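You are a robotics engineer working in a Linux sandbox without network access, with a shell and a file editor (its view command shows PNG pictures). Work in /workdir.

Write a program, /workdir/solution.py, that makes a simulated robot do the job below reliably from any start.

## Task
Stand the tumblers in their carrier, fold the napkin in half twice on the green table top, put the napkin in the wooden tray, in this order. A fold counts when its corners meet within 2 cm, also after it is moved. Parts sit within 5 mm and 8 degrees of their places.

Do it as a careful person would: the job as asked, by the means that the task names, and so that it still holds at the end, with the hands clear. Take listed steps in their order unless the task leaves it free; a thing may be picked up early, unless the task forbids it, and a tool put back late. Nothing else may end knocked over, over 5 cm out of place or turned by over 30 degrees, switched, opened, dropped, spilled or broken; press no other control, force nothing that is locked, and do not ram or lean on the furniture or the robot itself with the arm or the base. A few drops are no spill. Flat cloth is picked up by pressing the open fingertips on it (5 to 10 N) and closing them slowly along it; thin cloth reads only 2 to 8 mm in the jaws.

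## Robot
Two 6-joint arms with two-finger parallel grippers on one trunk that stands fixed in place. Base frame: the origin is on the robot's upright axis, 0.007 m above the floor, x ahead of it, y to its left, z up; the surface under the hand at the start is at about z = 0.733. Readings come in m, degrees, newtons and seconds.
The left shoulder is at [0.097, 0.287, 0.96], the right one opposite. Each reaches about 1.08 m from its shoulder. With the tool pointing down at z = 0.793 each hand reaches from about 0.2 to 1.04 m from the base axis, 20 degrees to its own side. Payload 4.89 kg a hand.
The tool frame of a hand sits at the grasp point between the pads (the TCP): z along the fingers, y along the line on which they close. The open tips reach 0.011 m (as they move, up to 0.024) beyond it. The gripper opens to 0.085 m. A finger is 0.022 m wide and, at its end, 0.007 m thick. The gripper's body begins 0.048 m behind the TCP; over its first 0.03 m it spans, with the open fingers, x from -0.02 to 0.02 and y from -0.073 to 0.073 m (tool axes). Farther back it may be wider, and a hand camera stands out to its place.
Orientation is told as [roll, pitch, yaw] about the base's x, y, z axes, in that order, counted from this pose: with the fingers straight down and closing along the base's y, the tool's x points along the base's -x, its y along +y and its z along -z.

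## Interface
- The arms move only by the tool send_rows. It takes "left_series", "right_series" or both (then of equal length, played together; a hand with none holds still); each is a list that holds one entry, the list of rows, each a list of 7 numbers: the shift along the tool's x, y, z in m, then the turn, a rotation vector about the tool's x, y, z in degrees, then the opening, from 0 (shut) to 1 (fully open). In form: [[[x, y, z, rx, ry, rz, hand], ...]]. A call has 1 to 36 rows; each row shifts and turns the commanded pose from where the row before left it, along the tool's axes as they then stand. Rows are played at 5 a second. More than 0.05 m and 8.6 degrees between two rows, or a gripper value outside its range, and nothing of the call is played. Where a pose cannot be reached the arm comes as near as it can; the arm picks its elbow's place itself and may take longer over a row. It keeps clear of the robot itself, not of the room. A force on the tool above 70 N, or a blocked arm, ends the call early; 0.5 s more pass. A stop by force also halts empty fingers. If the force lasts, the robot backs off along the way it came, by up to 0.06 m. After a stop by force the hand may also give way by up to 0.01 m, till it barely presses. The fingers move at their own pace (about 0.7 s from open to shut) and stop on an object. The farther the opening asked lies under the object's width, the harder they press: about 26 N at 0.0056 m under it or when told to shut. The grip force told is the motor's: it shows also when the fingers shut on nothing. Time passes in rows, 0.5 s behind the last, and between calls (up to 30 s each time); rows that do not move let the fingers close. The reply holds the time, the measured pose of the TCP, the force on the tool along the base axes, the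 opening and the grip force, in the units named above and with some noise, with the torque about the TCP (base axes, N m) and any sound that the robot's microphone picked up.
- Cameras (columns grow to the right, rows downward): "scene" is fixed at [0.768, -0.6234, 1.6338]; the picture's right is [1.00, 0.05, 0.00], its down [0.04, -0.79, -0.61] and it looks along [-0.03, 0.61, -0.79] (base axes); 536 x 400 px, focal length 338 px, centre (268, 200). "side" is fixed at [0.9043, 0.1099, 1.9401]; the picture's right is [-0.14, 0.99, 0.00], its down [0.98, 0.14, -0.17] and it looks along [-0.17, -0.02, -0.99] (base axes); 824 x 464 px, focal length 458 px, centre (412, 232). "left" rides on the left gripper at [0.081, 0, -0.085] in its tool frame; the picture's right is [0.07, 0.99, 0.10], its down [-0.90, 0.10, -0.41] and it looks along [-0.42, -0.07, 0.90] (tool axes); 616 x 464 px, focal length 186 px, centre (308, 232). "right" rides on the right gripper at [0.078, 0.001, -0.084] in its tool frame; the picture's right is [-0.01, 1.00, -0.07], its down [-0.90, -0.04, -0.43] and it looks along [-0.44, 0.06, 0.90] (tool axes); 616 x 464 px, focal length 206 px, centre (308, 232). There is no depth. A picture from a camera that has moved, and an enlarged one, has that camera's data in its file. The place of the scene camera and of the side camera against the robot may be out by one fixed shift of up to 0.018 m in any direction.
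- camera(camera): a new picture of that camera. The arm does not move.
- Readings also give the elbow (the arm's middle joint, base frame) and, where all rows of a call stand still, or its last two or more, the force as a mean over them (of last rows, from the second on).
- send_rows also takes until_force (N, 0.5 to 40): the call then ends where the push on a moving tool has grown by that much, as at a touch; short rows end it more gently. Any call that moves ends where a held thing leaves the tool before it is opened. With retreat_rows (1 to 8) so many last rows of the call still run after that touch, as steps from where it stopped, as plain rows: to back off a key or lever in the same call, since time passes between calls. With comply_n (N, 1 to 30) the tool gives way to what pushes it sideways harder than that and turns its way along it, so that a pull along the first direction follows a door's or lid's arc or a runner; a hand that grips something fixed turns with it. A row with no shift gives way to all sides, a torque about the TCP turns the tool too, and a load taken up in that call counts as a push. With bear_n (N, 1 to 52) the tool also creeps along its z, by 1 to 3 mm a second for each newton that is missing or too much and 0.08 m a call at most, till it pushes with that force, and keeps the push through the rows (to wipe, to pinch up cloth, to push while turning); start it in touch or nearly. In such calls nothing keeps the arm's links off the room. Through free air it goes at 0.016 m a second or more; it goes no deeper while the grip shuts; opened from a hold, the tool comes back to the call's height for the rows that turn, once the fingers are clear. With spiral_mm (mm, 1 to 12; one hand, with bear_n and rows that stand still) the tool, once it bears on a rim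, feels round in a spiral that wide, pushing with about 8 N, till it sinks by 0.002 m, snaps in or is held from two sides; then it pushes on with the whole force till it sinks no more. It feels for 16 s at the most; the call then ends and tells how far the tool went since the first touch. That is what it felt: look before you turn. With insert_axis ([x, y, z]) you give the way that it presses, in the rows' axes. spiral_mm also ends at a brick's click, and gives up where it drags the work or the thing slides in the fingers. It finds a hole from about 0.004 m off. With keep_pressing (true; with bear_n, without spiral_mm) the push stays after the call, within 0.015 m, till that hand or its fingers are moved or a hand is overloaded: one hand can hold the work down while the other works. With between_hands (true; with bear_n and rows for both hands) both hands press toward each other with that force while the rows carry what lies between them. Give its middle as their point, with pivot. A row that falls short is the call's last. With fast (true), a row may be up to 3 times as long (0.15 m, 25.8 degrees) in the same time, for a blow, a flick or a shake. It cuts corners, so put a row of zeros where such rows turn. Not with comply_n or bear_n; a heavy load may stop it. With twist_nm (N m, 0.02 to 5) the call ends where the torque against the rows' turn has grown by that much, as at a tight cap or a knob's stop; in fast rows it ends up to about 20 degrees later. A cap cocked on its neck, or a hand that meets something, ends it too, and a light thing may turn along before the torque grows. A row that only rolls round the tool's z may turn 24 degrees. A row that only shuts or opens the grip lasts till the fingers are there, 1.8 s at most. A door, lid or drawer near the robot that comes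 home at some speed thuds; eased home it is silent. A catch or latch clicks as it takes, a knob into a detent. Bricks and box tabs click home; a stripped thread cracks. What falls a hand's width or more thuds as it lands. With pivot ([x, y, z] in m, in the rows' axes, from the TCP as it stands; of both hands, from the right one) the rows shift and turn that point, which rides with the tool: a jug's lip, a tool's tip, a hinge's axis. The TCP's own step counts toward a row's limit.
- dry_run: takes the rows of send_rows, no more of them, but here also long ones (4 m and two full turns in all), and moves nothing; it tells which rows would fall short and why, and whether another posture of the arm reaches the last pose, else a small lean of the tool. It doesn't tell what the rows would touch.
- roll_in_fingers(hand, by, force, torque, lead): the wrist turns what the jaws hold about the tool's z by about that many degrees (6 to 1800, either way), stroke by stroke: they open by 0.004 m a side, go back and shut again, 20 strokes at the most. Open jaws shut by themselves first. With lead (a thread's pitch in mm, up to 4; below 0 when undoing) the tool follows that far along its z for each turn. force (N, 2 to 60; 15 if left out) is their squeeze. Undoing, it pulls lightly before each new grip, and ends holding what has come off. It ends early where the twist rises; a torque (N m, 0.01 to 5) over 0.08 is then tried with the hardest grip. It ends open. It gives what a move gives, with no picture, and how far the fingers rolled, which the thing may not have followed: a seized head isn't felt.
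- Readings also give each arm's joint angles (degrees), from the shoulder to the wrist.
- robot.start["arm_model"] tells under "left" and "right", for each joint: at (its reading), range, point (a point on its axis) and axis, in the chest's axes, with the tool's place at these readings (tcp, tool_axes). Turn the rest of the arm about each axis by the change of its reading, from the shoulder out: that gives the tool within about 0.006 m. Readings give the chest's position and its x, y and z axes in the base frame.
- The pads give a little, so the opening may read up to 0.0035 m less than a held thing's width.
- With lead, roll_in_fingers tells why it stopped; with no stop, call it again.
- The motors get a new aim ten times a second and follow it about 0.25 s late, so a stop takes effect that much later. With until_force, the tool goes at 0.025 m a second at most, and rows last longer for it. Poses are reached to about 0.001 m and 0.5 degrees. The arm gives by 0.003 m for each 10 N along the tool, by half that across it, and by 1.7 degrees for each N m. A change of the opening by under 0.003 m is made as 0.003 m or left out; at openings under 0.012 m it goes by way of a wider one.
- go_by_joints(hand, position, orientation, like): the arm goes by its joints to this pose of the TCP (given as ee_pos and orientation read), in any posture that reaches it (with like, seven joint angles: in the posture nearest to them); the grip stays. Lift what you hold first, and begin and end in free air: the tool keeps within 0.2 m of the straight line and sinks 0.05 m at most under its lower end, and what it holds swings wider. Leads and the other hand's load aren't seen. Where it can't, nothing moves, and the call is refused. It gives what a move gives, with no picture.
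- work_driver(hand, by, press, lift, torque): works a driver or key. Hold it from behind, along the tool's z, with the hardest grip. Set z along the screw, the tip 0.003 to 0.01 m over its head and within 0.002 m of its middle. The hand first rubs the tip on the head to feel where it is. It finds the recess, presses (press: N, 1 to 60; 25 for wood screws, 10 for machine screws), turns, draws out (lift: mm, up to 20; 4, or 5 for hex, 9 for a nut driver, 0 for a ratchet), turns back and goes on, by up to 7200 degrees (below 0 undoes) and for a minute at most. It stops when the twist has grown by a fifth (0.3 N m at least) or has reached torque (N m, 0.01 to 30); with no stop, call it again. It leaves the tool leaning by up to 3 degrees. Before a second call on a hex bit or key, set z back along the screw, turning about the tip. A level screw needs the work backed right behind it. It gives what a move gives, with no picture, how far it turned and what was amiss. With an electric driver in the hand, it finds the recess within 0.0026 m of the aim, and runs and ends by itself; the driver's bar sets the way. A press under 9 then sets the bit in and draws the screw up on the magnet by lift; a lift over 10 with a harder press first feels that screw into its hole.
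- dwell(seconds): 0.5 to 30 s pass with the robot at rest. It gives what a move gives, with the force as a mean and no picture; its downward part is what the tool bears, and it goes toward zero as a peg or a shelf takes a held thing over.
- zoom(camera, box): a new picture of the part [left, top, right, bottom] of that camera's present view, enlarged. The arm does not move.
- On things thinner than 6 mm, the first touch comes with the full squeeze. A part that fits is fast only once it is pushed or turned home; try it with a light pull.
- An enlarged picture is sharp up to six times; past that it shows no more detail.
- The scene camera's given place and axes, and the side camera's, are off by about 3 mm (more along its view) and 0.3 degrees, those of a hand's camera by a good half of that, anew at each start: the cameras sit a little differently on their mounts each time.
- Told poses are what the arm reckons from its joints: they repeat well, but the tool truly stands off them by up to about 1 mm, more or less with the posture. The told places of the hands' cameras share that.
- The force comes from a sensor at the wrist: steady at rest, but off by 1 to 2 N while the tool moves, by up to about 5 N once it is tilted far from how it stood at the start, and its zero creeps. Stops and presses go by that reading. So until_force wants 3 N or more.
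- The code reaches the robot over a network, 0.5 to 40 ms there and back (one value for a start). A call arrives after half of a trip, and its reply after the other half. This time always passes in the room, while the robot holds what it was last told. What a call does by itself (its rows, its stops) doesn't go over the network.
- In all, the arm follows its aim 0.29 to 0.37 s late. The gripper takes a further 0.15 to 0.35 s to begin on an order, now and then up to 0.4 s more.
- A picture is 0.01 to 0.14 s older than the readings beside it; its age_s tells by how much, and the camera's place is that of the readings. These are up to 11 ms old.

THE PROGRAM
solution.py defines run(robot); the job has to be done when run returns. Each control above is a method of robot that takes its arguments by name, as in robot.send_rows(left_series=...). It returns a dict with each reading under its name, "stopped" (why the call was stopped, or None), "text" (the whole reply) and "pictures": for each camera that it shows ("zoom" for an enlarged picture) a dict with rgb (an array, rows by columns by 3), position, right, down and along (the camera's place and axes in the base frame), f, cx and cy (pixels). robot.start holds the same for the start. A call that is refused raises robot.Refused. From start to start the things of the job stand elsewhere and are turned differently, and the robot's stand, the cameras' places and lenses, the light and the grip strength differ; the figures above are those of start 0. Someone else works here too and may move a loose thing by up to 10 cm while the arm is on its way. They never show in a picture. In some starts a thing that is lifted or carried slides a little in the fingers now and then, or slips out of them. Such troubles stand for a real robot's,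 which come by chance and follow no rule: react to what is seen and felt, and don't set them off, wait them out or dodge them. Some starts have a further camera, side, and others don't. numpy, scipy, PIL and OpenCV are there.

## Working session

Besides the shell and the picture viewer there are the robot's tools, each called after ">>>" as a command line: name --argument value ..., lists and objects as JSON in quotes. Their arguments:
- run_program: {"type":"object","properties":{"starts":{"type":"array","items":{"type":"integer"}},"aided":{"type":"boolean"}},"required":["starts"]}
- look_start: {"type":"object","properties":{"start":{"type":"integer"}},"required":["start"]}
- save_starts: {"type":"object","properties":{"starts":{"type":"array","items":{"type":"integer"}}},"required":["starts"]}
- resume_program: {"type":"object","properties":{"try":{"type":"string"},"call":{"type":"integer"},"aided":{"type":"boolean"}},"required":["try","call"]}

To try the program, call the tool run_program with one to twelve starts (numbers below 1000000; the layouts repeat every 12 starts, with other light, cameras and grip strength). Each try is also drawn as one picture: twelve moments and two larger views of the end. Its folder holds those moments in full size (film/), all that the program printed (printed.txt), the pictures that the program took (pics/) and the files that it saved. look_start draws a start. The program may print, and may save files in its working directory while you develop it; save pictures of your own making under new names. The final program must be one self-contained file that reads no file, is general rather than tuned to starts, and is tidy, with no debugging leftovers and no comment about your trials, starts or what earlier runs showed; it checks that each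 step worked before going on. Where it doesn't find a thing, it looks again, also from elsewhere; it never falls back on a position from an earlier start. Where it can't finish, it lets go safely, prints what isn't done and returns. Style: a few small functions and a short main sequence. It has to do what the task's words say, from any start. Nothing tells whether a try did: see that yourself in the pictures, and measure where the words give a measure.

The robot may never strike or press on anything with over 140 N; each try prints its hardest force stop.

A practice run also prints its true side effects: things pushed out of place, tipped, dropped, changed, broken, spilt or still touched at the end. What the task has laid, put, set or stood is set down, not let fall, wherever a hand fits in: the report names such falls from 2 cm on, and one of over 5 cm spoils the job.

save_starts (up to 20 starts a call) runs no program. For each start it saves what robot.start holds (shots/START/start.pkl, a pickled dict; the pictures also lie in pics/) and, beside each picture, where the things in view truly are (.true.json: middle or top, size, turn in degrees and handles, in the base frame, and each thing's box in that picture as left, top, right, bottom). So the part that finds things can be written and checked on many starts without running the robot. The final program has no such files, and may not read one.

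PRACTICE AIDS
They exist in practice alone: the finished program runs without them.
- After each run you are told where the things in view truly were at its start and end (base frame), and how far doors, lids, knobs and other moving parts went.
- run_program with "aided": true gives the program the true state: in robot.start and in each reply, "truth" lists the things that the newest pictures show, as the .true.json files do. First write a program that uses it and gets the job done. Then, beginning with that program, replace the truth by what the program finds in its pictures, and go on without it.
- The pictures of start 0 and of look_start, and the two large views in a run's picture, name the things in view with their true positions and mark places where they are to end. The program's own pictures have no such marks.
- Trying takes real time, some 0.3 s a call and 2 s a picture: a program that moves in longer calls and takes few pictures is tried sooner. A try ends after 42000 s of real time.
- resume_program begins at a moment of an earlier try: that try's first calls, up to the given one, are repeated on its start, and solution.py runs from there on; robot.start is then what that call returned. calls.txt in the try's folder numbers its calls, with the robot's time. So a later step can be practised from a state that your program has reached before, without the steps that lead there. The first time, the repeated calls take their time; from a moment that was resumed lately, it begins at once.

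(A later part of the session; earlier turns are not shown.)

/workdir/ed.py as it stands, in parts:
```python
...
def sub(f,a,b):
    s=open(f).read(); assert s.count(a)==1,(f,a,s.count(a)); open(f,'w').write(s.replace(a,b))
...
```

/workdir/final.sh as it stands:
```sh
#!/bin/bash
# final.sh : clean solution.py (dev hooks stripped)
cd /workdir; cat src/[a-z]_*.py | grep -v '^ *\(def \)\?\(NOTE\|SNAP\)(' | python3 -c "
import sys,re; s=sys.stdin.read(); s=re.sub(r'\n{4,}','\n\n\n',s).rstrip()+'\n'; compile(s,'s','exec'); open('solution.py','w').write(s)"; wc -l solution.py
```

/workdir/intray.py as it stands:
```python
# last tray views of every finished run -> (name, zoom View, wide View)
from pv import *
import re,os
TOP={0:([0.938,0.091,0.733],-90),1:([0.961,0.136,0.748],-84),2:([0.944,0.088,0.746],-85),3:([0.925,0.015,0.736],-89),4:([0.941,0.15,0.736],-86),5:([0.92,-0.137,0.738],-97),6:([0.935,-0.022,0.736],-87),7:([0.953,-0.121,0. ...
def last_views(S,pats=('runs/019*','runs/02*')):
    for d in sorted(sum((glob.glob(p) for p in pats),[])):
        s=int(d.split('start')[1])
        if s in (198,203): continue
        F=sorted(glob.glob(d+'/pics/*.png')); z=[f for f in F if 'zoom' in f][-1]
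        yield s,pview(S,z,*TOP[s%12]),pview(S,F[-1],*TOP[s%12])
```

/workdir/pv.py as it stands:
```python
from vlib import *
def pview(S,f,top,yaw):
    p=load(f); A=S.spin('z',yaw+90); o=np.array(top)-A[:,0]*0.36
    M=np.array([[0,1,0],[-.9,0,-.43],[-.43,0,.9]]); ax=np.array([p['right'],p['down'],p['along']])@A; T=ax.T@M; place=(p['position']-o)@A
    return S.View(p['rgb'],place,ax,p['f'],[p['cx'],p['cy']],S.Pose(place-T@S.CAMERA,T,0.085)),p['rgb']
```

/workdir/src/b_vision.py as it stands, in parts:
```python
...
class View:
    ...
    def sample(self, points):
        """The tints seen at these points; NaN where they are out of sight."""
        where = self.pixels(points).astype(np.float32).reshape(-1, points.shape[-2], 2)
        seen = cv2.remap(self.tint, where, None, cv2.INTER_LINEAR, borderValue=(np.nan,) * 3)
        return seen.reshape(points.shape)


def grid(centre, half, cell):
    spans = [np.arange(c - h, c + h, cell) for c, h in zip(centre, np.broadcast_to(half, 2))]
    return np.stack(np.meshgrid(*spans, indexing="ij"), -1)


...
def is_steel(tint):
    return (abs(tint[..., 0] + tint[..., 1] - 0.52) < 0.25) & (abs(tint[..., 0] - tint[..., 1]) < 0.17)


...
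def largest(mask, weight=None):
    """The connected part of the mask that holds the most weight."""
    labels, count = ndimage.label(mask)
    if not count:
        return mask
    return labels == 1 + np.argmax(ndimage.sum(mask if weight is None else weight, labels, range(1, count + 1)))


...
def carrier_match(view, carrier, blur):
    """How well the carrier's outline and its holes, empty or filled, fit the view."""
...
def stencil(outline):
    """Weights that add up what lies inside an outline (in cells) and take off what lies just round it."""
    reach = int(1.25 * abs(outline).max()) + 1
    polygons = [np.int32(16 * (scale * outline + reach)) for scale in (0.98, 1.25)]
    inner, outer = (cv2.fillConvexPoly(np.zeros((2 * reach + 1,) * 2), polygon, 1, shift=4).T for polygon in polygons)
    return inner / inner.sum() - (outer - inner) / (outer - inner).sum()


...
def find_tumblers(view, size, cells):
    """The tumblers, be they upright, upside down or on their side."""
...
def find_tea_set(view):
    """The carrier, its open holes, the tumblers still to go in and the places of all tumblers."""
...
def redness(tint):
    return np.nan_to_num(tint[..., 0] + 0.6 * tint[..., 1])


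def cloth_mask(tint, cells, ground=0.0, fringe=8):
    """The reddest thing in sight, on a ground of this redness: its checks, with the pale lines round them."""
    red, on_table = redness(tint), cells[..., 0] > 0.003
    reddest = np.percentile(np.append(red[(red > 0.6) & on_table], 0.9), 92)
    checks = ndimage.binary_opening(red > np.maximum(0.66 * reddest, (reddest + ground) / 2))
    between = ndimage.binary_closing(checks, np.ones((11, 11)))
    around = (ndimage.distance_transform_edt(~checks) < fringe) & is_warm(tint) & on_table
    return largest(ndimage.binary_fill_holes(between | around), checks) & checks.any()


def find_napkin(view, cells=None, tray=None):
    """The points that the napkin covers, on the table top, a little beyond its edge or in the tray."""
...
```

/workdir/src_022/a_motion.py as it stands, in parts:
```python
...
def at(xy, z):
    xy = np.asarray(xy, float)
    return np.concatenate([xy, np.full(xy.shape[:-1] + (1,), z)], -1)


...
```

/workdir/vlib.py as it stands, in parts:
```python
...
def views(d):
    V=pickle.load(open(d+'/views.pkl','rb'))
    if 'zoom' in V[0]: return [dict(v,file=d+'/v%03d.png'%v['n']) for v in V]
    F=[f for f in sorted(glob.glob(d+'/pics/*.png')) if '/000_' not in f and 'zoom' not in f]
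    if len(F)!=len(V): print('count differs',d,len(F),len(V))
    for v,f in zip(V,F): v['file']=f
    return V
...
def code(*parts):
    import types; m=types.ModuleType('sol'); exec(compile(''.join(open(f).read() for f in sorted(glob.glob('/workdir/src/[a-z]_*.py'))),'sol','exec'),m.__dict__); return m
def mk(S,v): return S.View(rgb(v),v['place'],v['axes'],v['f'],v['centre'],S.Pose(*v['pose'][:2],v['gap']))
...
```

```bash
cd /workdir && cat > margins.py <<'E'
from intray import *
from multiprocessing import Pool
import sys
S=code()
def one(d):
    s=int(d.split('start')[1]); F=sorted(glob.glob(d+'/pics/*.png')); num=lambda f:int(f.split('/')[-1][:3])
    pairs=[(a,b) for a,b in zip(F,F[1:]) if 'left' in a and 'right' in b and num(b)==num(a)+1 and num(a)>30]
    out=[s]
    # tea set surveys: weakest tumbler score, strongest false score, carrier match
    lo,hi,cm=9,0,9
    for a,b in zip(F,F[1:]):
        if 'left' in a and 'zoom' in b and num(b)==num(a)+1:
            V,_=pview(S,b,*TOP[s%12])
            if V.place[2]<0.5: continue
            tea=S.find_tea_set(V)
            if tea is None or len(tea.places)!=6: print(s,b[-12:],None if tea is None else len(tea.places)); continue
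            k=tea.carrier.size; cm=min(cm,S.carrier_match(V,tea.carrier,0.002))
            for p in tea.places:
                if any(t.tilt and t.place is p for t in tea.loose): continue
                c=S.grid(p,0.05,0.002); m=cv2.filter2D(S.is_steel(V.sample(S.at(c,S.RIM_Z*k)))*1.0,-1,S.stencil(S.ROUND*S.RIM_R*k/0.002),borderType=cv2.BORDER_CONSTANT); lo=min(lo,m[22:28,22:28].max())
    out+=[lo,cm]
    if pairs:
        for f in pairs[0]:
            V,_=pview(S,f,*TOP[s%12]); P=S.find_napkin(V); fl=np.percentile(S.redness(V.sample(S.at(S.grid([-0.045,V.place[1]],[0.02,0.3],0.005),0))),70)
            r=S.redness(V.sample(S.at(P[None,::2],0.003)))[0]
            out+=[fl,np.percentile(r,92),(P[:,0]<-0.012).sum(),P[:,0].min()]
    return out
R=Pool(4).map(one,sorted(sum((glob.glob('runs/%s*'%p) for p in sys.argv[1:]),[])))
R=np.array([r for r in R if len(r)==11]); print(np.percentile(R,[0,5,50,95,100],axis=0).round(3))
print(R[np.argsort(np.minimum(R[:,4]-R[:,3],R[:,8]-R[:,7]))[:5]].round(3)); print(R[np.argsort(R[:,1])[:4],:3].round(2))
E
timeout 560 python3 margins.py 018 019 02
```

```text
183 024_zoom.png 7
183 043_zoom.png 7
183 081_zoom.png 7
183 100_zoom.png 7
183 118_zoom.png 7
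183 135_zoom.png 7
184 025_zoom.png 7
184 044_zoom.png 8
184 063_zoom.png 7
184 100_zoom.png 8
184 158_zoom.png 7
185 024_zoom.png 8
185 043_zoom.png 7
185 062_zoom.png 7
185 080_zoom.png 8
185 099_zoom.png 8
185 117_zoom.png 8
185 134_zoom.png 8
197 024_zoom.png 7
197 043_zoom.png 7
197 062_zoom.png 7
197 080_zoom.png 7
197 098_zoom.png 7
197 115_zoom.png 7
197 133_zoom.png 7
197 156_zoom.png 7
197 171_zoom.png 7
197 188_zoom.png 7
209 043_zoom.png 7
209 062_zoom.png 7
209 098_zoom.png 7
209 116_zoom.png 7
209 134_zoom.png 7
174 043_zoom.png 7
174 067_zoom.png 7
174 086_zoom.png 7
174 104_zoom.png 7
174 162_zoom.png 7
175 024_zoom.png 7
175 048_zoom.png 7
175 072_zoom.png 7
175 091_zoom.png 7
175 109_zoom.png 7
175 125_zoom.png 7
175 143_zoom.png 7
175 167_zoom.png 7
175 181_zoom.png 7
175 197_zoom.png 7
175 220_zoom.png 7
175 236_zoom.png 7
176 025_zoom.png 7
176 043_zoom.png 7
176 062_zoom.png 7
176 091_zoom.png 7
176 109_zoom.png 7
176 127_zoom.png 7
176 144_zoom.png 7
205 025_zoom.png 9
205 044_zoom.png 7
205 063_zoom.png 9
205 081_zoom.png 7
205 099_zoom.png 8
205 117_zoom.png 8
205 134_zoom.png 7
215 025_zoom.png 7
215 044_zoom.png 7
215 062_zoom.png 7
215 099_zoom.png 7
215 107_zoom.png 7
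215 125_zoom.png 7
177 024_zoom.png 7
177 043_zoom.png 7
177 062_zoom.png 7
177 081_zoom.png 7
177 135_zoom.png 7
178 024_zoom.png 7
178 080_zoom.png 8
178 098_zoom.png 8
178 116_zoom.png 8
179 043_zoom.png 7
179 080_zoom.png 8
179 098_zoom.png 7
179 113_zoom.png 7
179 195_zoom.png 7
179 212_zoom.png 7
200 024_zoom.png 7
200 043_zoom.png 7
200 067_zoom.png 7
200 085_zoom.png 7
200 103_zoom.png 7
200 121_zoom.png 7
200 138_zoom.png 7
201 099_zoom.png 7
213 043_zoom.png 7
213 062_zoom.png 7
221 024_zoom.png 7
221 043_zoom.png 7
221 062_zoom.png 7
221 074_zoom.png 7
221 093_zoom.png 7
221 111_zoom.png 7
221 129_zoom.png 7
221 146_zoom.png 7
181 025_zoom.png 7
181 049_zoom.png 7
181 068_zoom.png 7
181 123_zoom.png 7
187 024_zoom.png 7
187 048_zoom.png 7
187 067_zoom.png 8
187 086_zoom.png 7
187 104_zoom.png 7
187 122_zoom.png 7
187 139_zoom.png 7
194 025_zoom.png 8
194 044_zoom.png 8
194 062_zoom.png 8
194 081_zoom.png 8
194 099_zoom.png 7
194 117_zoom.png 8
194 135_zoom.png 7
206 025_zoom.png 7
206 044_zoom.png 7
206 052_zoom.png 7
206 071_zoom.png 7
206 090_zoom.png 7
206 108_zoom.png 7
206 126_zoom.png 7
206 143_zoom.png 7
208 024_zoom.png 7
208 043_zoom.png 7
208 062_zoom.png 7
208 081_zoom.png 7
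208 099_zoom.png 7
208 117_zoom.png 7
208 135_zoom.png 8
218 024_zoom.png 8
218 038_zoom.png 8
218 057_zoom.png 8
218 076_zoom.png 8
218 085_zoom.png 8
218 103_zoom.png 8
218 121_zoom.png 8
218 135_zoom.png 7
218 152_zoom.png 8
218 176_zoom.png 8
218 193_zoom.png 8
219 139_zoom.png 7
220 024_zoom.png 8
220 043_zoom.png 9
220 062_zoom.png 8
220 080_zoom.png 7
220 098_zoom.png 8
220 116_zoom.png 9
220 133_zoom.png 7
[[ 174.       0.737    3.226    0.442    0.812  205.      -0.03     0.498    0.877  153.      -0.03 ]
 [ 176.       0.774    3.261    0.566    0.936  418.      -0.028    0.551    0.957  343.      -0.03 ]
 [ 203.       0.867    4.077    0.685    1.204  759.      -0.024    0.672    1.276  852.      -0.026]
 [ 221.       9.       9.       0.822    1.749 1205.      -0.022    0.819    1.635 1190.      -0.022]
 [ 223.       9.       9.       0.859    1.795 1295.      -0.02     0.917    1.856 1392.      -0.02 ]]
[[ 208.       9.       9.       0.704    0.861  740.      -0.024    0.77     1.028  808.      -0.024]
 [ 177.       0.904    4.316    0.599    0.812  989.      -0.028    0.638    0.887 1033.      -0.028]
 [ 219.       0.864    4.036    0.616    1.022 1295.      -0.03     0.601    0.877 1392.      -0.03 ]
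 [ 203.       0.792    3.628    0.785    1.087  748.      -0.024    0.731    1.114  570.      -0.028]
 [ 223.       0.901    3.999    0.704    1.036  669.      -0.024    0.729    1.204  553.      -0.024]]
[[217.     0.74   3.23]
 [174.     0.77   3.44]
 [214.     0.77   3.53]
 [180.     0.78   3.27]]
```

```bash
cd /workdir && cat > falses.py <<'E'
from vlib import *
from multiprocessing import Pool
import sys,os
S=code()
def one(d):
    out=[]
    if not os.path.exists(d+'/views.pkl'): return out
    for v in views(d):
        if not(v.get('zoom') and v['who'][-2]=='stand_tumbler'): continue
        V=mk(S,v); tea=S.find_tea_set(V); T=v['truth']['steel tea tumbler']
        if tea is None: continue
        k=tea.carrier.size; cells=S.grid([0.3,tea.carrier.y-0.1],[0.32,0.6],0.002); orig=S.find_shapes; sc={}
        for least in (0.55,0.6,0.65,0.7,0.75,0.8):
            S.find_shapes=lambda a,b,c,e,l:orig(a,b,c,e,least)
            for t in S.find_tumblers(V,k,cells): sc[tuple(t.place)]=(least,t.tilt)
        S.find_shapes=orig
        for p in tea.places:
            t=min(T,key=lambda t:np.linalg.norm(t['centre'][:2]-p)); e=np.linalg.norm(t['centre'][:2]-p)
            out.append((d,v['n'],*p,*sc[tuple(p)],e,t['tilt'],any(l.place is p for l in tea.loose)))
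    return out
R=sum(Pool(4).map(one,sorted(sum((glob.glob('runs/%s*'%p) for p in sys.argv[1:]),[]))),[]); pickle.dump(R,open('falses.pkl','wb'))
from collections import Counter
print('true upright',sorted(Counter(r[4] for r in R if r[6]<0.015 and r[7]<10).items()))
print('true fallen',sorted(Counter(r[4] for r in R if r[6]<0.02 and r[7]>10).items()))
F=[r for r in R if r[6]>0.02]; print('false',sorted(Counter((r[4],r[5]) for r in F).items()),'in loose',[(r[0][5:],r[1]) for r in F if r[8]])
print('dist to true',np.percentile([r[6] for r in F],[0,25,50,75,100]))
E
timeout 570 python3 falses.py 018 019 020
```

```text
true upright [(0.75, 13), (0.8, 988)]
true fallen [(0.65, 1), (0.7, 1), (0.75, 6), (0.8, 11)]
false [((0.55, 0), 1), ((0.55, 86), 13), ((0.55, 180), 8), ((0.6, 86), 1), ((0.6, 180), 3)] in loose []
dist to true [0.0877 0.0984 0.3192 0.363  0.4936]
```

```bash
cd /workdir && python3 - <<'E'
from ed import *
s=open('src/b_vision.py').read()
old='largest(ndimage.binary_fill_holes(between | around), checks) & checks.any()'
if old in s: sub('src/b_vision.py',old,'largest(ndimage.binary_fill_holes(between | around), checks & on_table) & checks[on_table].any()')
E
diff -r src_022 src | head -90; ./final.sh; awk 'length>120' solution.py
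```

```text
diff -r src_022/b_vision.py src/b_vision.py
221,225c221,225
< def cloth_mask(tint, cells, floor=0.0, fringe=8):
<     """The reddest thing in sight: its checks, with the pale lines between and round them."""
<     red, off_table = redness(tint), cells[..., 0] < 0.003
<     reddest = np.percentile(np.append(red[(red > 0.6) & ~off_table], 0.9), 92)
<     checks = ndimage.binary_opening(red > np.maximum(0.66 * reddest, off_table * (reddest + floor) / 2))
---
> def cloth_mask(tint, cells, ground=0.0, fringe=8):
>     """The reddest thing in sight, on a ground of this redness: its checks, with the pale lines round them."""
>     red, on_table = redness(tint), cells[..., 0] > 0.003
>     reddest = np.percentile(np.append(red[(red > 0.6) & on_table], 0.9), 92)
>     checks = ndimage.binary_opening(red > np.maximum(0.66 * reddest, (reddest + ground) / 2))
227,228c227,228
<     around = (ndimage.distance_transform_edt(~checks) < fringe) & is_warm(tint) & ~off_table
<     return largest(ndimage.binary_fill_holes(between | around), checks) & checks.any()
---
>     around = (ndimage.distance_transform_edt(~checks) < fringe) & is_warm(tint) & on_table
>     return largest(ndimage.binary_fill_holes(between | around), checks & on_table) & checks[on_table].any()
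231,232c231,232
< def find_napkin(view, cells=None, fringe=8):
<     """The points that the napkin covers, on the table top and a little beyond its edge."""
---
> def find_napkin(view, cells=None, tray=None):
>     """The points that the napkin covers, on the table top, a little beyond its edge or in the tray."""
235,236c235,238
<     floor = redness(view.sample(at(grid([-0.045, view.place[1]], [0.02, 0.3], 0.005), 0)))
<     cloth = cloth_mask(view.sample(at(cells, 0.003)), cells, np.percentile(floor, 70), fringe)
---
>     floor = np.percentile(redness(view.sample(at(grid([-0.045, view.place[1]], [0.02, 0.3], 0.005), 0))), 70)
>     wood = np.median(redness(view.sample(circle(tray.centre, 0.46 * tray.sides.min(), TRAY_Z)))) if tray else 0
>     ground = np.where(cells[..., 0] > 0.003, wood, floor)
>     cloth = cloth_mask(view.sample(at(cells, 0.003)), cells, ground, 0 if tray else 8)
diff -r src_022/e_napkin.py src/e_napkin.py
220,231c220,233
<     tray = seek(rig, "right", find_tray, [0.27, lane - 0.37], 0.45, "tray")
<     NOTE("tray", tray)
<     cloth = find_napkin(rig.look("right"), fringe=0)
<     square = None if cloth is None else frame_round(cloth)
<     NOTE("end", square)
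<     if square is None or not near([square.centre], tray.centre, 0.15):
<         return carry_to_tray(rig, lane, tray)
<     askew = wrap(tray.turn - square.turn, 90)
<     if abs(askew) > 5 or not near([square.centre], tray.centre, 0.003):
<         return slide(rig, cloth, {"right": (square.centre, 0)}, square.centre, (tray.centre, askew))
<     check_quarter(square, side)
<     return True
---
>     for within in (0.003, 0.004, 0.005):
>         tray = seek(rig, "right", find_tray, [0.27, lane - 0.37], 0.45, "tray")
>         NOTE("tray", tray)
>         cloth = find_napkin(rig.look("right"), tray=tray)
>         if cloth is None or not near([cloth.mean(0)], tray.centre, 0.15):
>             return carry_to_tray(rig, lane, tray)
>         square = frame_round(cloth)
>         NOTE("end", square)
>         askew = wrap(tray.turn - square.turn, 90)
>         if abs(askew) < 5 and near([square.centre], tray.centre, within):
>             check_quarter(square, side)
>             return True
>         slide(rig, cloth, {"right": (square.centre, 0)}, square.centre, (tray.centre, askew))
>     raise Trouble("the napkin is not in the tray's middle")
998 solution.py
```

>>> run_program --starts '[224,225,226,227,228,229,230,231,232,233,234,235]'

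```text
start 224: the program ran to its end; ended at 397 s after 265 calls; force stops 0; side effects: none; picture: runs/023_start224/film.png
truly, at the start (base frame, m): tumbler carrier middle [0.942, 0.376, 0.793], turned 86.0 degrees; steel tea tumbler middle [0.692, 0.306, 0.77], turned -13.0 degrees; steel tea tumbler middle [0.774, 0.495, 0.77], turned -135.0 degrees; steel tea tumbler middle [0.652, 0.426, 0.77], turned 81.0 degrees; steel tea tumbler middle [0.77, 0.232, 0.77], turned -125.0 degrees; steel tea tumbler middle [0.777, 0.334, 0.77], turned 173.0 degrees; steel tea tumbler middle [0.783, 0.413, 0.77], turned -83.0 degrees; napkin middle [0.883, 0.004, 0.737], its own corners [[0.692, 0.165, 0.737], [0.718, -0.186, 0.737], [1.075, -0.159, 0.737], [1.047, 0.193, 0.737]], 100% lying open; green table top top [1.003, 0.013, 0.736], turned -86.0 degrees; tea tray top [0.904, -0.365, 0.741], turned -116.0 degrees
truly, at the end (base frame, m): tumbler carrier middle [0.925, 0.382, 0.793], turned 86.0 degrees; steel tea tumbler middle [0.92, 0.321, 0.774], turned 23.0 degrees; steel tea tumbler middle [0.928, 0.445, 0.774], turned 171.0 degrees; steel tea tumbler middle [0.872, 0.418, 0.774], turned 81.0 degrees; steel tea tumbler middle [0.975, 0.348, 0.774], turned -17.0 degrees; steel tea tumbler middle [0.868, 0.354, 0.774], turned 125.0 degrees; steel tea tumbler middle [0.981, 0.409, 0.774], turned -125.0 degrees; napkin middle [0.904, -0.368, 0.745], its own corners [[0.942, -0.474, 0.745], [0.942, -0.477, 0.744], [0.943, -0.479, 0.742], [0.935, -0.475, 0.747]], 26% lying open; green table top top [1.003, 0.013, 0.736], turned -86.0 degrees; tea tray top [0.904, -0.365, 0.741], turned -116.0 degrees
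Looking again, because the tumbler did not go into its hole.

start 225: the program ran to its end; ended at 383 s after 251 calls; force stops 0; side effects: none; picture: runs/023_start225/film.png
truly, at the start (base frame, m): tumbler carrier middle [0.967, 0.445, 0.803], turned -25.0 degrees; steel tea tumbler middle [0.643, 0.311, 0.781], turned 165.0 degrees; steel tea tumbler middle [0.606, 0.411, 0.781], turned 111.0 degrees; steel tea tumbler middle [0.602, 0.532, 0.781], turned -131.0 degrees; steel tea tumbler middle [0.785, 0.324, 0.781], turned -82.0 degrees; steel tea tumbler middle [0.666, 0.569, 0.781], turned -8.0 degrees; steel tea tumbler middle [0.778, 0.464, 0.781], turned -12.0 degrees; napkin middle [0.815, 0.099, 0.749], its own corners [[0.639, 0.258, 0.747], [0.666, -0.094, 0.747], [0.797, -0.003, 0.747], [0.995, 0.277, 0.76]], 82% lying open; green table top top [0.95, 0.106, 0.746], turned -86.0 degrees; tea tray top [0.809, -0.239, 0.751], turned -85.0 degrees; wooden tray middle [0.809, -0.239, 0.757], turned -85.0 degrees
truly, at the end (base frame, m): tumbler carrier middle [0.969, 0.444, 0.803], turned -25.0 degrees; steel tea tumbler middle [0.975, 0.382, 0.784], turned -159.0 degrees; steel tea tumbler middle [0.913, 0.471, 0.784], turned 108.0 degrees; steel tea tumbler middle [0.919, 0.408, 0.784], turned 146.0 degrees; steel tea tumbler middle [1.022, 0.48, 0.784], turned -80.0 degrees; steel tea tumbler middle [0.965, 0.507, 0.784], turned -51.0 degrees; steel tea tumbler middle [1.026, 0.416, 0.784], turned -12.0 degrees; napkin middle [0.813, -0.242, 0.754], its own corners [[0.903, -0.315, 0.754], [0.903, -0.317, 0.753], [0.902, -0.315, 0.752], [0.901, -0.315, 0.757]], 27% lying open; green table top top [0.95, 0.106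, 0.746], turned -86.0 degrees; tea tray top [0.809, -0.239, 0.751], turned -85.0 degrees; wooden tray middle [0.809, -0.239, 0.757], turned -85.0 degrees
Looking again, because the tumbler is no longer where it was.

start 226: the program ran to its end; ended at 248 s after 170 calls; force stops 0; side effects: none; picture: runs/023_start226/film.png
truly, at the start (base frame, m): tumbler carrier middle [0.922, 0.419, 0.803], turned 23.0 degrees; steel tea tumbler middle [0.868, 0.616, 0.78], turned -176.0 degrees; steel tea tumbler middle [0.675, 0.301, 0.78], turned 136.0 degrees; steel tea tumbler middle [0.681, 0.52, 0.78], turned -131.0 degrees; steel tea tumbler middle [0.764, 0.302, 0.78], turned -71.0 degrees; steel tea tumbler middle [0.758, 0.436, 0.78], turned -102.0 degrees; steel tea tumbler middle [0.692, 0.375, 0.78], turned 75.0 degrees; napkin middle [0.874, 0.071, 0.747], its own corners [[0.686, 0.236, 0.746], [0.706, -0.116, 0.746], [1.063, -0.095, 0.746], [1.042, 0.257, 0.746]], 99% lying open; green table top top [0.971, 0.083, 0.746], turned -89.0 degrees; tea tray top [0.877, -0.323, 0.751], turned -117.0 degrees; wooden tray middle [0.877, -0.323, 0.757], turned -117.0 degrees
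truly, at the end (base frame, m): tumbler carrier middle [0.923, 0.42, 0.803], turned 24.0 degrees; steel tea tumbler middle [0.981, 0.446, 0.784], turned 175.0 degrees; steel tea tumbler middle [0.874, 0.459, 0.784], turned 136.0 degrees; steel tea tumbler middle [0.646, 0.244, 0.03], turned 51.0 degrees; steel tea tumbler middle [0.931, 0.484, 0.784], turned -123.0 degrees; steel tea tumbler middle [0.974, 0.384, 0.784], turned 11.0 degrees; steel tea tumbler middle [0.917, 0.359, 0.784], turned 87.0 degrees; napkin middle [0.874, 0.071, 0.747], its own corners [[0.686, 0.236, 0.746], [0.706, -0.116, 0.746], [1.063, -0.095, 0.746], [1.042, 0.257, 0.746]], 99% lying open; green table top top [0.971, 0.083, 0.746], turned -89.0 degrees; tea tray top [0.877, -0.323, 0.751], turned -117.0 degrees
Looking again, because the tumbler is no longer where it was.
Looking again, because stopped in row 6 (left hand): the held thing left the tool; the commanded pose is now the measured one.
Looking again, because a hand did not get to its place.
Looking again, because the tea set is not to be seen.
Looking again, because the tea set is not to be seen.
Looking again, because a hand did not get to its place.
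Not done, because the tea set is not to be seen: the tumblers, the folds, the napkin in the tray.

start 227: the program ran to its end; ended at 367 s after 244 calls; force stops 0; side effects: none; picture: runs/023_start227/film.png
truly, at the start (base frame, m): tumbler carrier middle [0.898, 0.373, 0.797], turned 117.0 degrees; steel tea tumbler middle [0.604, 0.285, 0.774], turned -103.0 degrees; steel tea tumbler middle [0.612, 0.395, 0.774], turned -90.0 degrees; steel tea tumbler middle [0.599, 0.562, 0.774], turned -41.0 degrees; steel tea tumbler middle [0.708, 0.284, 0.774], turned -93.0 degrees; steel tea tumbler middle [0.752, 0.415, 0.774], turned -116.0 degrees; steel tea tumbler middle [0.75, 0.54, 0.774], turned -15.0 degrees; napkin middle [0.806, 0.069, 0.738], its own corners [[0.608, 0.222, 0.738], [0.65, -0.128, 0.738], [1.005, -0.085, 0.738], [0.962, 0.265, 0.738]], 100% lying open; green table top top [0.925, 0.084, 0.737], turned -83.0 degrees; tea tray top [0.854, -0.327, 0.742], turned -100.0 degrees
truly, at the end (base frame, m): tumbler carrier middle [0.898, 0.372, 0.797], turned 117.0 degrees; steel tea tumbler middle [0.86, 0.315, 0.778], turned -103.0 degrees; steel tea tumbler middle [0.866, 0.432, 0.778], turned -109.0 degrees; steel tea tumbler middle [0.831, 0.375, 0.778], turned -50.0 degrees; steel tea tumbler middle [0.927, 0.311, 0.778], turned -34.0 degrees; steel tea tumbler middle [0.964, 0.369, 0.778], turned -117.0 degrees; steel tea tumbler middle [0.934, 0.428, 0.778], turned -96.0 degrees; napkin middle [0.855, -0.329, 0.745], its own corners [[0.921, -0.421, 0.745], [0.924, -0.424, 0.744], [0.925, -0.425, 0.743], [0.917, -0.424, 0.747]], 26% lying open; green table top top [0.925, 0.084, 0.737], turned -83.0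 degrees; tea tray top [0.854, -0.327, 0.742], turned -100.0 degrees; wooden tray middle [0.854, -0.327, 0.748], turned -100.0 degrees

start 228: the program ran to its end; ended at 366 s after 243 calls; force stops 0; side effects: none; picture: runs/023_start228/film.png
truly, at the start (base frame, m): tumbler carrier middle [0.947, 0.45, 0.79], turned -45.0 degrees; steel tea tumbler middle [0.661, 0.309, 0.767], turned -81.0 degrees; steel tea tumbler middle [0.639, 0.391, 0.767], turned -85.0 degrees; steel tea tumbler middle [0.693, 0.63, 0.767], turned -56.0 degrees; steel tea tumbler middle [0.759, 0.311, 0.767], turned -90.0 degrees; steel tea tumbler middle [0.645, 0.513, 0.767], turned -174.0 degrees; steel tea tumbler middle [0.777, 0.533, 0.767], turned -83.0 degrees; napkin middle [0.823, 0.071, 0.734], its own corners [[0.645, 0.248, 0.733], [0.644, -0.105, 0.733], [1.001, -0.106, 0.733], [1.002, 0.247, 0.733]], 100% lying open; green table top top [0.938, 0.091, 0.733], turned -90.0 degrees; tea tray top [0.808, -0.298, 0.738], turned -103.0 degrees
truly, at the end (base frame, m): tumbler carrier middle [0.95, 0.451, 0.79], turned -44.0 degrees; steel tea tumbler middle [0.936, 0.391, 0.771], turned -39.0 degrees; steel tea tumbler middle [0.89, 0.433, 0.771], turned -140.0 degrees; steel tea tumbler middle [0.966, 0.512, 0.771], turned -103.0 degrees; steel tea tumbler middle [0.996, 0.408, 0.771], turned -53.0 degrees; steel tea tumbler middle [0.905, 0.496, 0.771], turned -174.0 degrees; steel tea tumbler middle [1.012, 0.468, 0.771], turned -106.0 degrees; napkin middle [0.81, -0.299, 0.74], its own corners [[0.871, -0.398, 0.74], [0.872, -0.4, 0.739], [0.873, -0.4, 0.738], [0.869, -0.398, 0.742]], 26% lying open; green table top top [0.938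, 0.091, 0.733], turned -90.0 degrees; tea tray top [0.808, -0.298, 0.738], turned -103.0 degrees; wooden tray middle [0.808, -0.298, 0.744], turned -103.0 degrees

start 229: the program ran to its end; ended at 364 s after 237 calls; force stops 0; side effects: none; picture: runs/023_start229/film.png
truly, at the start (base frame, m): tumbler carrier middle [0.913, 0.456, 0.805], turned -90.0 degrees; steel tea tumbler middle [0.657, 0.364, 0.783], turned -159.0 degrees; steel tea tumbler middle [0.599, 0.458, 0.783], turned 98.0 degrees; steel tea tumbler middle [0.777, 0.408, 0.783], turned 81.0 degrees; steel tea tumbler middle [0.81, 0.652, 0.783], turned 14.0 degrees; steel tea tumbler middle [0.664, 0.607, 0.783], turned -93.0 degrees; steel tea tumbler middle [0.691, 0.534, 0.783], turned -154.0 degrees; napkin middle [0.855, 0.113, 0.749], its own corners [[0.662, 0.272, 0.749], [0.693, -0.079, 0.749], [1.049, -0.047, 0.749], [1.017, 0.304, 0.749]], 100% lying open; green table top top [0.961, 0.137, 0.748], turned -84.0 degrees; tea tray top [0.843, -0.249, 0.753], turned -88.0 degrees
truly, at the end (base frame, m): tumbler carrier middle [0.913, 0.455, 0.805], turned -89.0 degrees; steel tea tumbler middle [0.913, 0.392, 0.787], turned -123.0 degrees; steel tea tumbler middle [0.859, 0.421, 0.787], turned 56.0 degrees; steel tea tumbler middle [0.967, 0.488, 0.787], turned -39.0 degrees; steel tea tumbler middle [0.967, 0.424, 0.787], turned 127.0 degrees; steel tea tumbler middle [0.856, 0.487, 0.787], turned -94.0 degrees; steel tea tumbler middle [0.912, 0.518, 0.787], turned -177.0 degrees; napkin middle [0.839, -0.248, 0.756], its own corners [[0.767, -0.337, 0.756], [0.766, -0.342, 0.755], [0.765, -0.343, 0.754], [0.765, -0.334, 0.758]], 25% lying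 open; green table top top [0.961, 0.137, 0.748], turned -84.0 degrees; tea tray top [0.843, -0.249, 0.753], turned -88.0 degrees

start 230: the program ran to its end; ended at 457 s after 290 calls; force stops 0; side effects: none; picture: runs/023_start230/film.png
truly, at the start (base frame, m): tumbler carrier middle [0.897, 0.402, 0.806], turned 96.0 degrees; steel tea tumbler middle [0.632, 0.297, 0.782], turned 51.0 degrees; steel tea tumbler middle [0.633, 0.41, 0.782], turned -87.0 degrees; steel tea tumbler middle [0.596, 0.617, 0.782], turned -85.0 degrees; steel tea tumbler middle [0.712, 0.308, 0.782], turned 178.0 degrees; steel tea tumbler middle [0.717, 0.458, 0.782], turned -83.0 degrees; steel tea tumbler middle [0.707, 0.575, 0.782], turned 101.0 degrees; napkin middle [0.817, 0.068, 0.747], its own corners [[0.622, 0.226, 0.747], [0.655, -0.125, 0.747], [1.011, -0.091, 0.747], [0.978, 0.26, 0.747]], 100% lying open; green table top top [0.944, 0.088, 0.746], turned -85.0 degrees; tea tray top [0.897, -0.291, 0.751], turned -57.0 degrees
truly, at the end (base frame, m): tumbler carrier middle [0.897, 0.402, 0.806], turned 96.0 degrees; steel tea tumbler middle [0.903, 0.336, 0.786], turned 98.0 degrees; steel tea tumbler middle [0.891, 0.468, 0.786], turned -134.0 degrees; steel tea tumbler middle [0.842, 0.364, 0.786], turned -84.0 degrees; steel tea tumbler middle [0.957, 0.375, 0.786], turned -67.0 degrees; steel tea tumbler middle [0.835, 0.43, 0.786], turned -127.0 degrees; steel tea tumbler middle [0.951, 0.44, 0.786], turned -1.0 degrees; napkin middle [0.894, -0.291, 0.755], its own corners [[0.871, -0.4, 0.754], [0.871, -0.409, 0.753], [0.87, -0.411, 0.751], [0.864, -0.398, 0.756]], 26% lying open; green table top top [0.944, 0.088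, 0.746], turned -85.0 degrees; tea tray top [0.897, -0.291, 0.751], turned -57.0 degrees
Looking again, because stopped in row 4 (left hand): the held thing left the tool; the commanded pose is now the measured one.
Looking again, because stopped in row 10 (left hand): the held thing left the tool; the commanded pose is now the measured one.

start 231: the program ran to its end; ended at 403 s after 264 calls; force stops 0; side effects: none; picture: runs/023_start231/film.png
truly, at the start (base frame, m): tumbler carrier middle [0.892, 0.333, 0.792], turned -178.0 degrees; steel tea tumbler middle [0.654, 0.296, 0.77], turned 33.0 degrees; steel tea tumbler middle [0.694, 0.414, 0.77], turned -177.0 degrees; steel tea tumbler middle [0.617, 0.432, 0.77], turned -35.0 degrees; steel tea tumbler middle [0.721, 0.251, 0.77], turned -113.0 degrees; steel tea tumbler middle [0.736, 0.343, 0.77], turned -83.0 degrees; steel tea tumbler middle [0.818, 0.57, 0.77], turned 51.0 degrees; napkin middle [0.802, 0.025, 0.739], its own corners [[0.625, 0.186, 0.736], [0.647, -0.171, 0.739], [0.9, 0.051, 0.738], [0.981, 0.191, 0.736]], 83% lying open; green table top top [0.925, 0.015, 0.736], turned -89.0 degrees; tea tray top [0.859, -0.317, 0.741], turned -82.0 degrees; wooden tray middle [0.859, -0.317, 0.747], turned -82.0 degrees
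truly, at the end (base frame, m): tumbler carrier middle [0.892, 0.334, 0.792], turned -179.0 degrees; steel tea tumbler middle [0.861, 0.28, 0.774], turned 44.0 degrees; steel tea tumbler middle [0.859, 0.387, 0.774], turned 170.0 degrees; steel tea tumbler middle [0.829, 0.332, 0.774], turned -25.0 degrees; steel tea tumbler middle [0.922, 0.282, 0.774], turned -42.0 degrees; steel tea tumbler middle [0.953, 0.337, 0.774], turned -29.0 degrees; steel tea tumbler middle [0.921, 0.389, 0.774], turned -20.0 degrees; napkin middle [0.856, -0.316, 0.744], its own corners [[0.792, -0.411, 0.743], [0.79, -0.413, 0.742], [0.791, -0.415, 0.741], [0.788, -0.407, 0.746]], 26% lying open; green table top top [0.925, 0.015, 0.736], turned -89.0 degrees; tea tray top [0.859, -0.317, 0.741], turned -82.0 degrees; wooden tray middle [0.859, -0.317, 0.747], turned -82.0 degrees
Looking again, because the tumbler is no longer where it was.
Looking again, because the tumbler did not go into its hole.

start 232: the program ran to its end; ended at 372 s after 247 calls; force stops 0; side effects: none; picture: runs/023_start232/film.png
truly, at the start (base frame, m): tumbler carrier middle [0.889, 0.51, 0.793], turned -154.0 degrees; steel tea tumbler middle [0.633, 0.362, 0.771], turned 144.0 degrees; steel tea tumbler middle [0.612, 0.457, 0.771], turned -107.0 degrees; steel tea tumbler middle [0.6, 0.536, 0.771], turned -78.0 degrees; steel tea tumbler middle [0.736, 0.363, 0.771], turned -72.0 degrees; steel tea tumbler middle [0.691, 0.477, 0.771], turned 61.0 degrees; steel tea tumbler middle [0.727, 0.593, 0.771], turned -2.0 degrees; napkin middle [0.88, 0.134, 0.737], its own corners [[0.688, 0.294, 0.737], [0.717, -0.057, 0.737], [1.073, -0.026, 0.737], [1.043, 0.325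, 0.737]], 100% lying open; green table top top [0.941, 0.15, 0.736], turned -86.0 degrees; tea tray top [0.815, -0.229, 0.741], turned -120.0 degrees; wooden tray middle [0.815, -0.229, 0.746], turned -120.0 degrees
truly, at the end (base frame, m): tumbler carrier middle [0.889, 0.51, 0.793], turned -154.0 degrees; steel tea tumbler middle [0.883, 0.447, 0.775], turned 179.0 degrees; steel tea tumbler middle [0.831, 0.483, 0.775], turned -145.0 degrees; steel tea tumbler middle [0.836, 0.546, 0.775], turned -47.0 degrees; steel tea tumbler middle [0.941, 0.475, 0.775], turned -132.0 degrees; steel tea tumbler middle [0.894, 0.574, 0.775], turned 9.0 degrees; steel tea tumbler middle [0.945, 0.539, 0.775], turned -114.0 degrees; napkin middle [0.817, -0.231, 0.744], its own corners [[0.848, -0.344, 0.743], [0.849, -0.344, 0.742], [0.848, -0.345, 0.741], [0.845, -0.344, 0.746]], 26% lying open; green table top top [0.941, 0.15, 0.736], turned -86.0 degrees; tea tray top [0.815, -0.229, 0.741], turned -120.0 degrees; wooden tray middle [0.815, -0.229, 0.746], turned -120.0 degrees

start 233: the program ran to its end; ended at 361 s after 243 calls; force stops 0; side effects: none; picture: runs/023_start233/film.png
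truly, at the start (base frame, m): tumbler carrier middle [0.938, 0.168, 0.794], turned -67.0 degrees; steel tea tumbler middle [0.669, 0.13, 0.772], turned 163.0 degrees; steel tea tumbler middle [0.694, 0.471, 0.772], turned 13.0 degrees; steel tea tumbler middle [0.697, 0.291, 0.772], turned -92.0 degrees; steel tea tumbler middle [0.91, 0.381, 0.772], turned -127.0 degrees; steel tea tumbler middle [0.766, 0.174, 0.772], turned -95.0 degrees; steel tea tumbler middle [0.814, 0.369, 0.772], turned -83.0 degrees; napkin middle [0.791, -0.124, 0.741], its own corners [[0.645, 0.073, 0.739], [0.604, -0.278, 0.739], [0.959, -0.312, 0.746], [0.845, 0.016, 0.742]], 86% lying open; green table top top [0.92, -0.137, 0.738], turned -97.0 degrees; tea tray top [0.837, -0.527, 0.743], turned -74.0 degrees
truly, at the end (base frame, m): tumbler carrier middle [0.938, 0.168, 0.794], turned -67.0 degrees; steel tea tumbler middle [0.962, 0.109, 0.776], turned -155.0 degrees; steel tea tumbler middle [0.875, 0.176, 0.776], turned 80.0 degrees; steel tea tumbler middle [0.899, 0.117, 0.776], turned -86.0 degrees; steel tea tumbler middle [0.975, 0.217, 0.776], turned 179.0 degrees; steel tea tumbler middle [0.999, 0.161, 0.776], turned -113.0 degrees; steel tea tumbler middle [0.913, 0.225, 0.776], turned -95.0 degrees; napkin middle [0.838, -0.529, 0.745], its own corners [[0.782, -0.63, 0.746], [0.782, -0.632, 0.745], [0.781, -0.631, 0.744], [0.781, -0.63, 0.746]], 26% lying open; green table top top [0.92, -0.137, 0.738], turned -97.0 degrees; tea tray top [0.837, -0.527, 0.743], turned -74.0 degrees; wooden tray middle [0.837, -0.527, 0.749], turned -74.0 degrees

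start 234: the program ran to its end; ended at 418 s after 263 calls; force stops 0; side effects: tea carrier hangs over the edge; picture: runs/023_start234/film.png
truly, at the start (base frame, m): tumbler carrier middle [0.96, 0.389, 0.8], turned -152.0 degrees; steel tea tumbler middle [0.759, 0.203, 0.775], turned -69.0 degrees; steel tea tumbler middle [0.623, 0.185, 0.775], turned -136.0 degrees; steel tea tumbler middle [0.599, 0.406, 0.775], turned 142.0 degrees; steel tea tumbler middle [0.609, 0.304, 0.775], turned -80.0 degrees; steel tea tumbler middle [0.741, 0.301, 0.775], turned -28.0 degrees; steel tea tumbler middle [0.707, 0.477, 0.775], turned -39.0 degrees; napkin middle [0.836, -0.034, 0.737], its own corners [[0.642, 0.124, 0.737], [0.674, -0.226, 0.737], [1.03, -0.194, 0.737], [0.997, 0.157, 0.737]], 99% lying open; green table top top [0.935, -0.022, 0.736], turned -87.0 degrees; tea tray top [0.842, -0.39, 0.741], turned -90.0 degrees
truly, at the end (base frame, m): tumbler carrier middle [0.798, 0.637, 0.8], turned 172.0 degrees; steel tea tumbler middle [0.756, 0.581, 0.779], turned -69.0 degrees; steel tea tumbler middle [0.728, 0.645, 0.779], turned 149.0 degrees; steel tea tumbler middle [0.826, 0.573, 0.779], turned -160.0 degrees; steel tea tumbler middle [0.773, 0.703, 0.779], turned -97.0 degrees; steel tea tumbler middle [0.842, 0.692, 0.779], turned -101.0 degrees; steel tea tumbler middle [0.87, 0.627, 0.779], turned -86.0 degrees; napkin middle [0.841, -0.392, 0.744], its own corners [[0.763, -0.478, 0.743], [0.757, -0.477, 0.742], [0.757, -0.479, 0.741], [0.758, -0.472, 0.745]], 26% lying open; green table top top [0.935, -0.022, 0.736], turned -87.0 degrees; tea tray top [0.842, -0.39, 0.741], turned -90.0 degrees; wooden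 tray middle [0.842, -0.39, 0.747], turned -90.0 degrees
Looking again, because the carrier is no longer where it was.

start 235: the program ran to its end; ended at 452 s after 296 calls; force stops 0; side effects: none; picture: runs/023_start235/film.png
truly, at the start (base frame, m): tumbler carrier middle [0.942, 0.331, 0.792], turned 148.0 degrees; steel tea tumbler middle [0.672, 0.128, 0.768], turned -131.0 degrees; steel tea tumbler middle [0.719, 0.492, 0.768], turned 36.0 degrees; steel tea tumbler middle [0.669, 0.22, 0.768], turned -150.0 degrees; steel tea tumbler middle [0.791, 0.148, 0.768], turned -135.0 degrees; steel tea tumbler middle [0.737, 0.361, 0.768], turned 99.0 degrees; steel tea tumbler middle [0.926, 0.158, 0.768], turned 81.0 degrees; napkin middle [0.855, -0.132, 0.732], its own corners [[0.686, 0.052, 0.732], [0.668, -0.299, 0.732], [1.025, -0.317, 0.732], [1.042, 0.036, 0.732]], 99% lying open; green table top top [0.953, -0.121, 0.731], turned -93.0 degrees; tea tray top [0.878, -0.514, 0.736], turned -53.0 degrees
truly, at the end (base frame, m): tumbler carrier middle [0.941, 0.331, 0.792], turned 147.0 degrees; steel tea tumbler middle [0.879, 0.3, 0.772], turned -131.0 degrees; steel tea tumbler middle [0.944, 0.399, 0.772], turned -17.0 degrees; steel tea tumbler middle [0.936, 0.263, 0.772], turned -90.0 degrees; steel tea tumbler middle [0.997, 0.294, 0.772], turned -13.0 degrees; steel tea tumbler middle [1.002, 0.362, 0.772], turned 81.0 degrees; steel tea tumbler middle [0.883, 0.369, 0.772], turned 69.0 degrees; napkin middle [0.879, -0.513, 0.739], its own corners [[0.857, -0.625, 0.739], [0.861, -0.631, 0.738], [0.865, -0.634, 0.737], [0.856, -0.624, 0.74]], 26% lying open; green table top top [0.953, -0.121, 0.731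], turned -93.0 degrees; tea tray top [0.878, -0.514, 0.736], turned -53.0 degrees
Looking again, because the tumbler did not go into its hole.
Looking again, because the tumbler is not between the fingers.
```

```bash
cd /workdir && cp -r src src_023 && cp solution.py solution_023.py; ls runs/023_start234/pics/*.png | xargs -n1 basename | head -46 | tr '\n' ' '; python3 - <<'E'
import cv2,numpy as np,glob
F=[f for f in sorted(glob.glob('/workdir/runs/023_start234/pics/*.png')) if int(f.split('/')[-1][:3])>20]
F=[f for i,f in enumerate(F) if not(i+1<len(F) and 'zoom' in F[i+1])][:12]
ims=[cv2.putText(cv2.resize(cv2.imread(f),(360,270)),f.split('/')[-1][:8],(5,20),0,0.6,(0,255,255),2) for f in F]
cv2.imwrite('/workdir/v/a.png',np.vstack([np.hstack(ims[i:i+4]) for i in (0,4,8)]))
E
```

```text
000_left.png 000_right.png 000_scene.png 000_side.png 002_left.png 003_right.png 004_right.png 011_left.png 012_right.png 015_left.png 016_right.png 018_left.png 019_right.png 024_left.png 025_zoom.png 028_left.png 035_left.png 043_left.png 044_zoom.png 047_left.png 054_left.png 068_left.png 069_zoom.png 071_left.png 079_left.png 087_left.png 088_zoom.png 091_left.png 098_left.png 105_left.png 106_zoom.png 109_left.png 116_left.png 123_left.png 124_zoom.png 126_left.png 133_left.png 140_left.png 141_zoom.png 143_left.png 150_left.png 157_left.png 158_zoom.png 163_right.png 164_zoom.png 166_right.png xargs: basename: terminated by signal 13
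```

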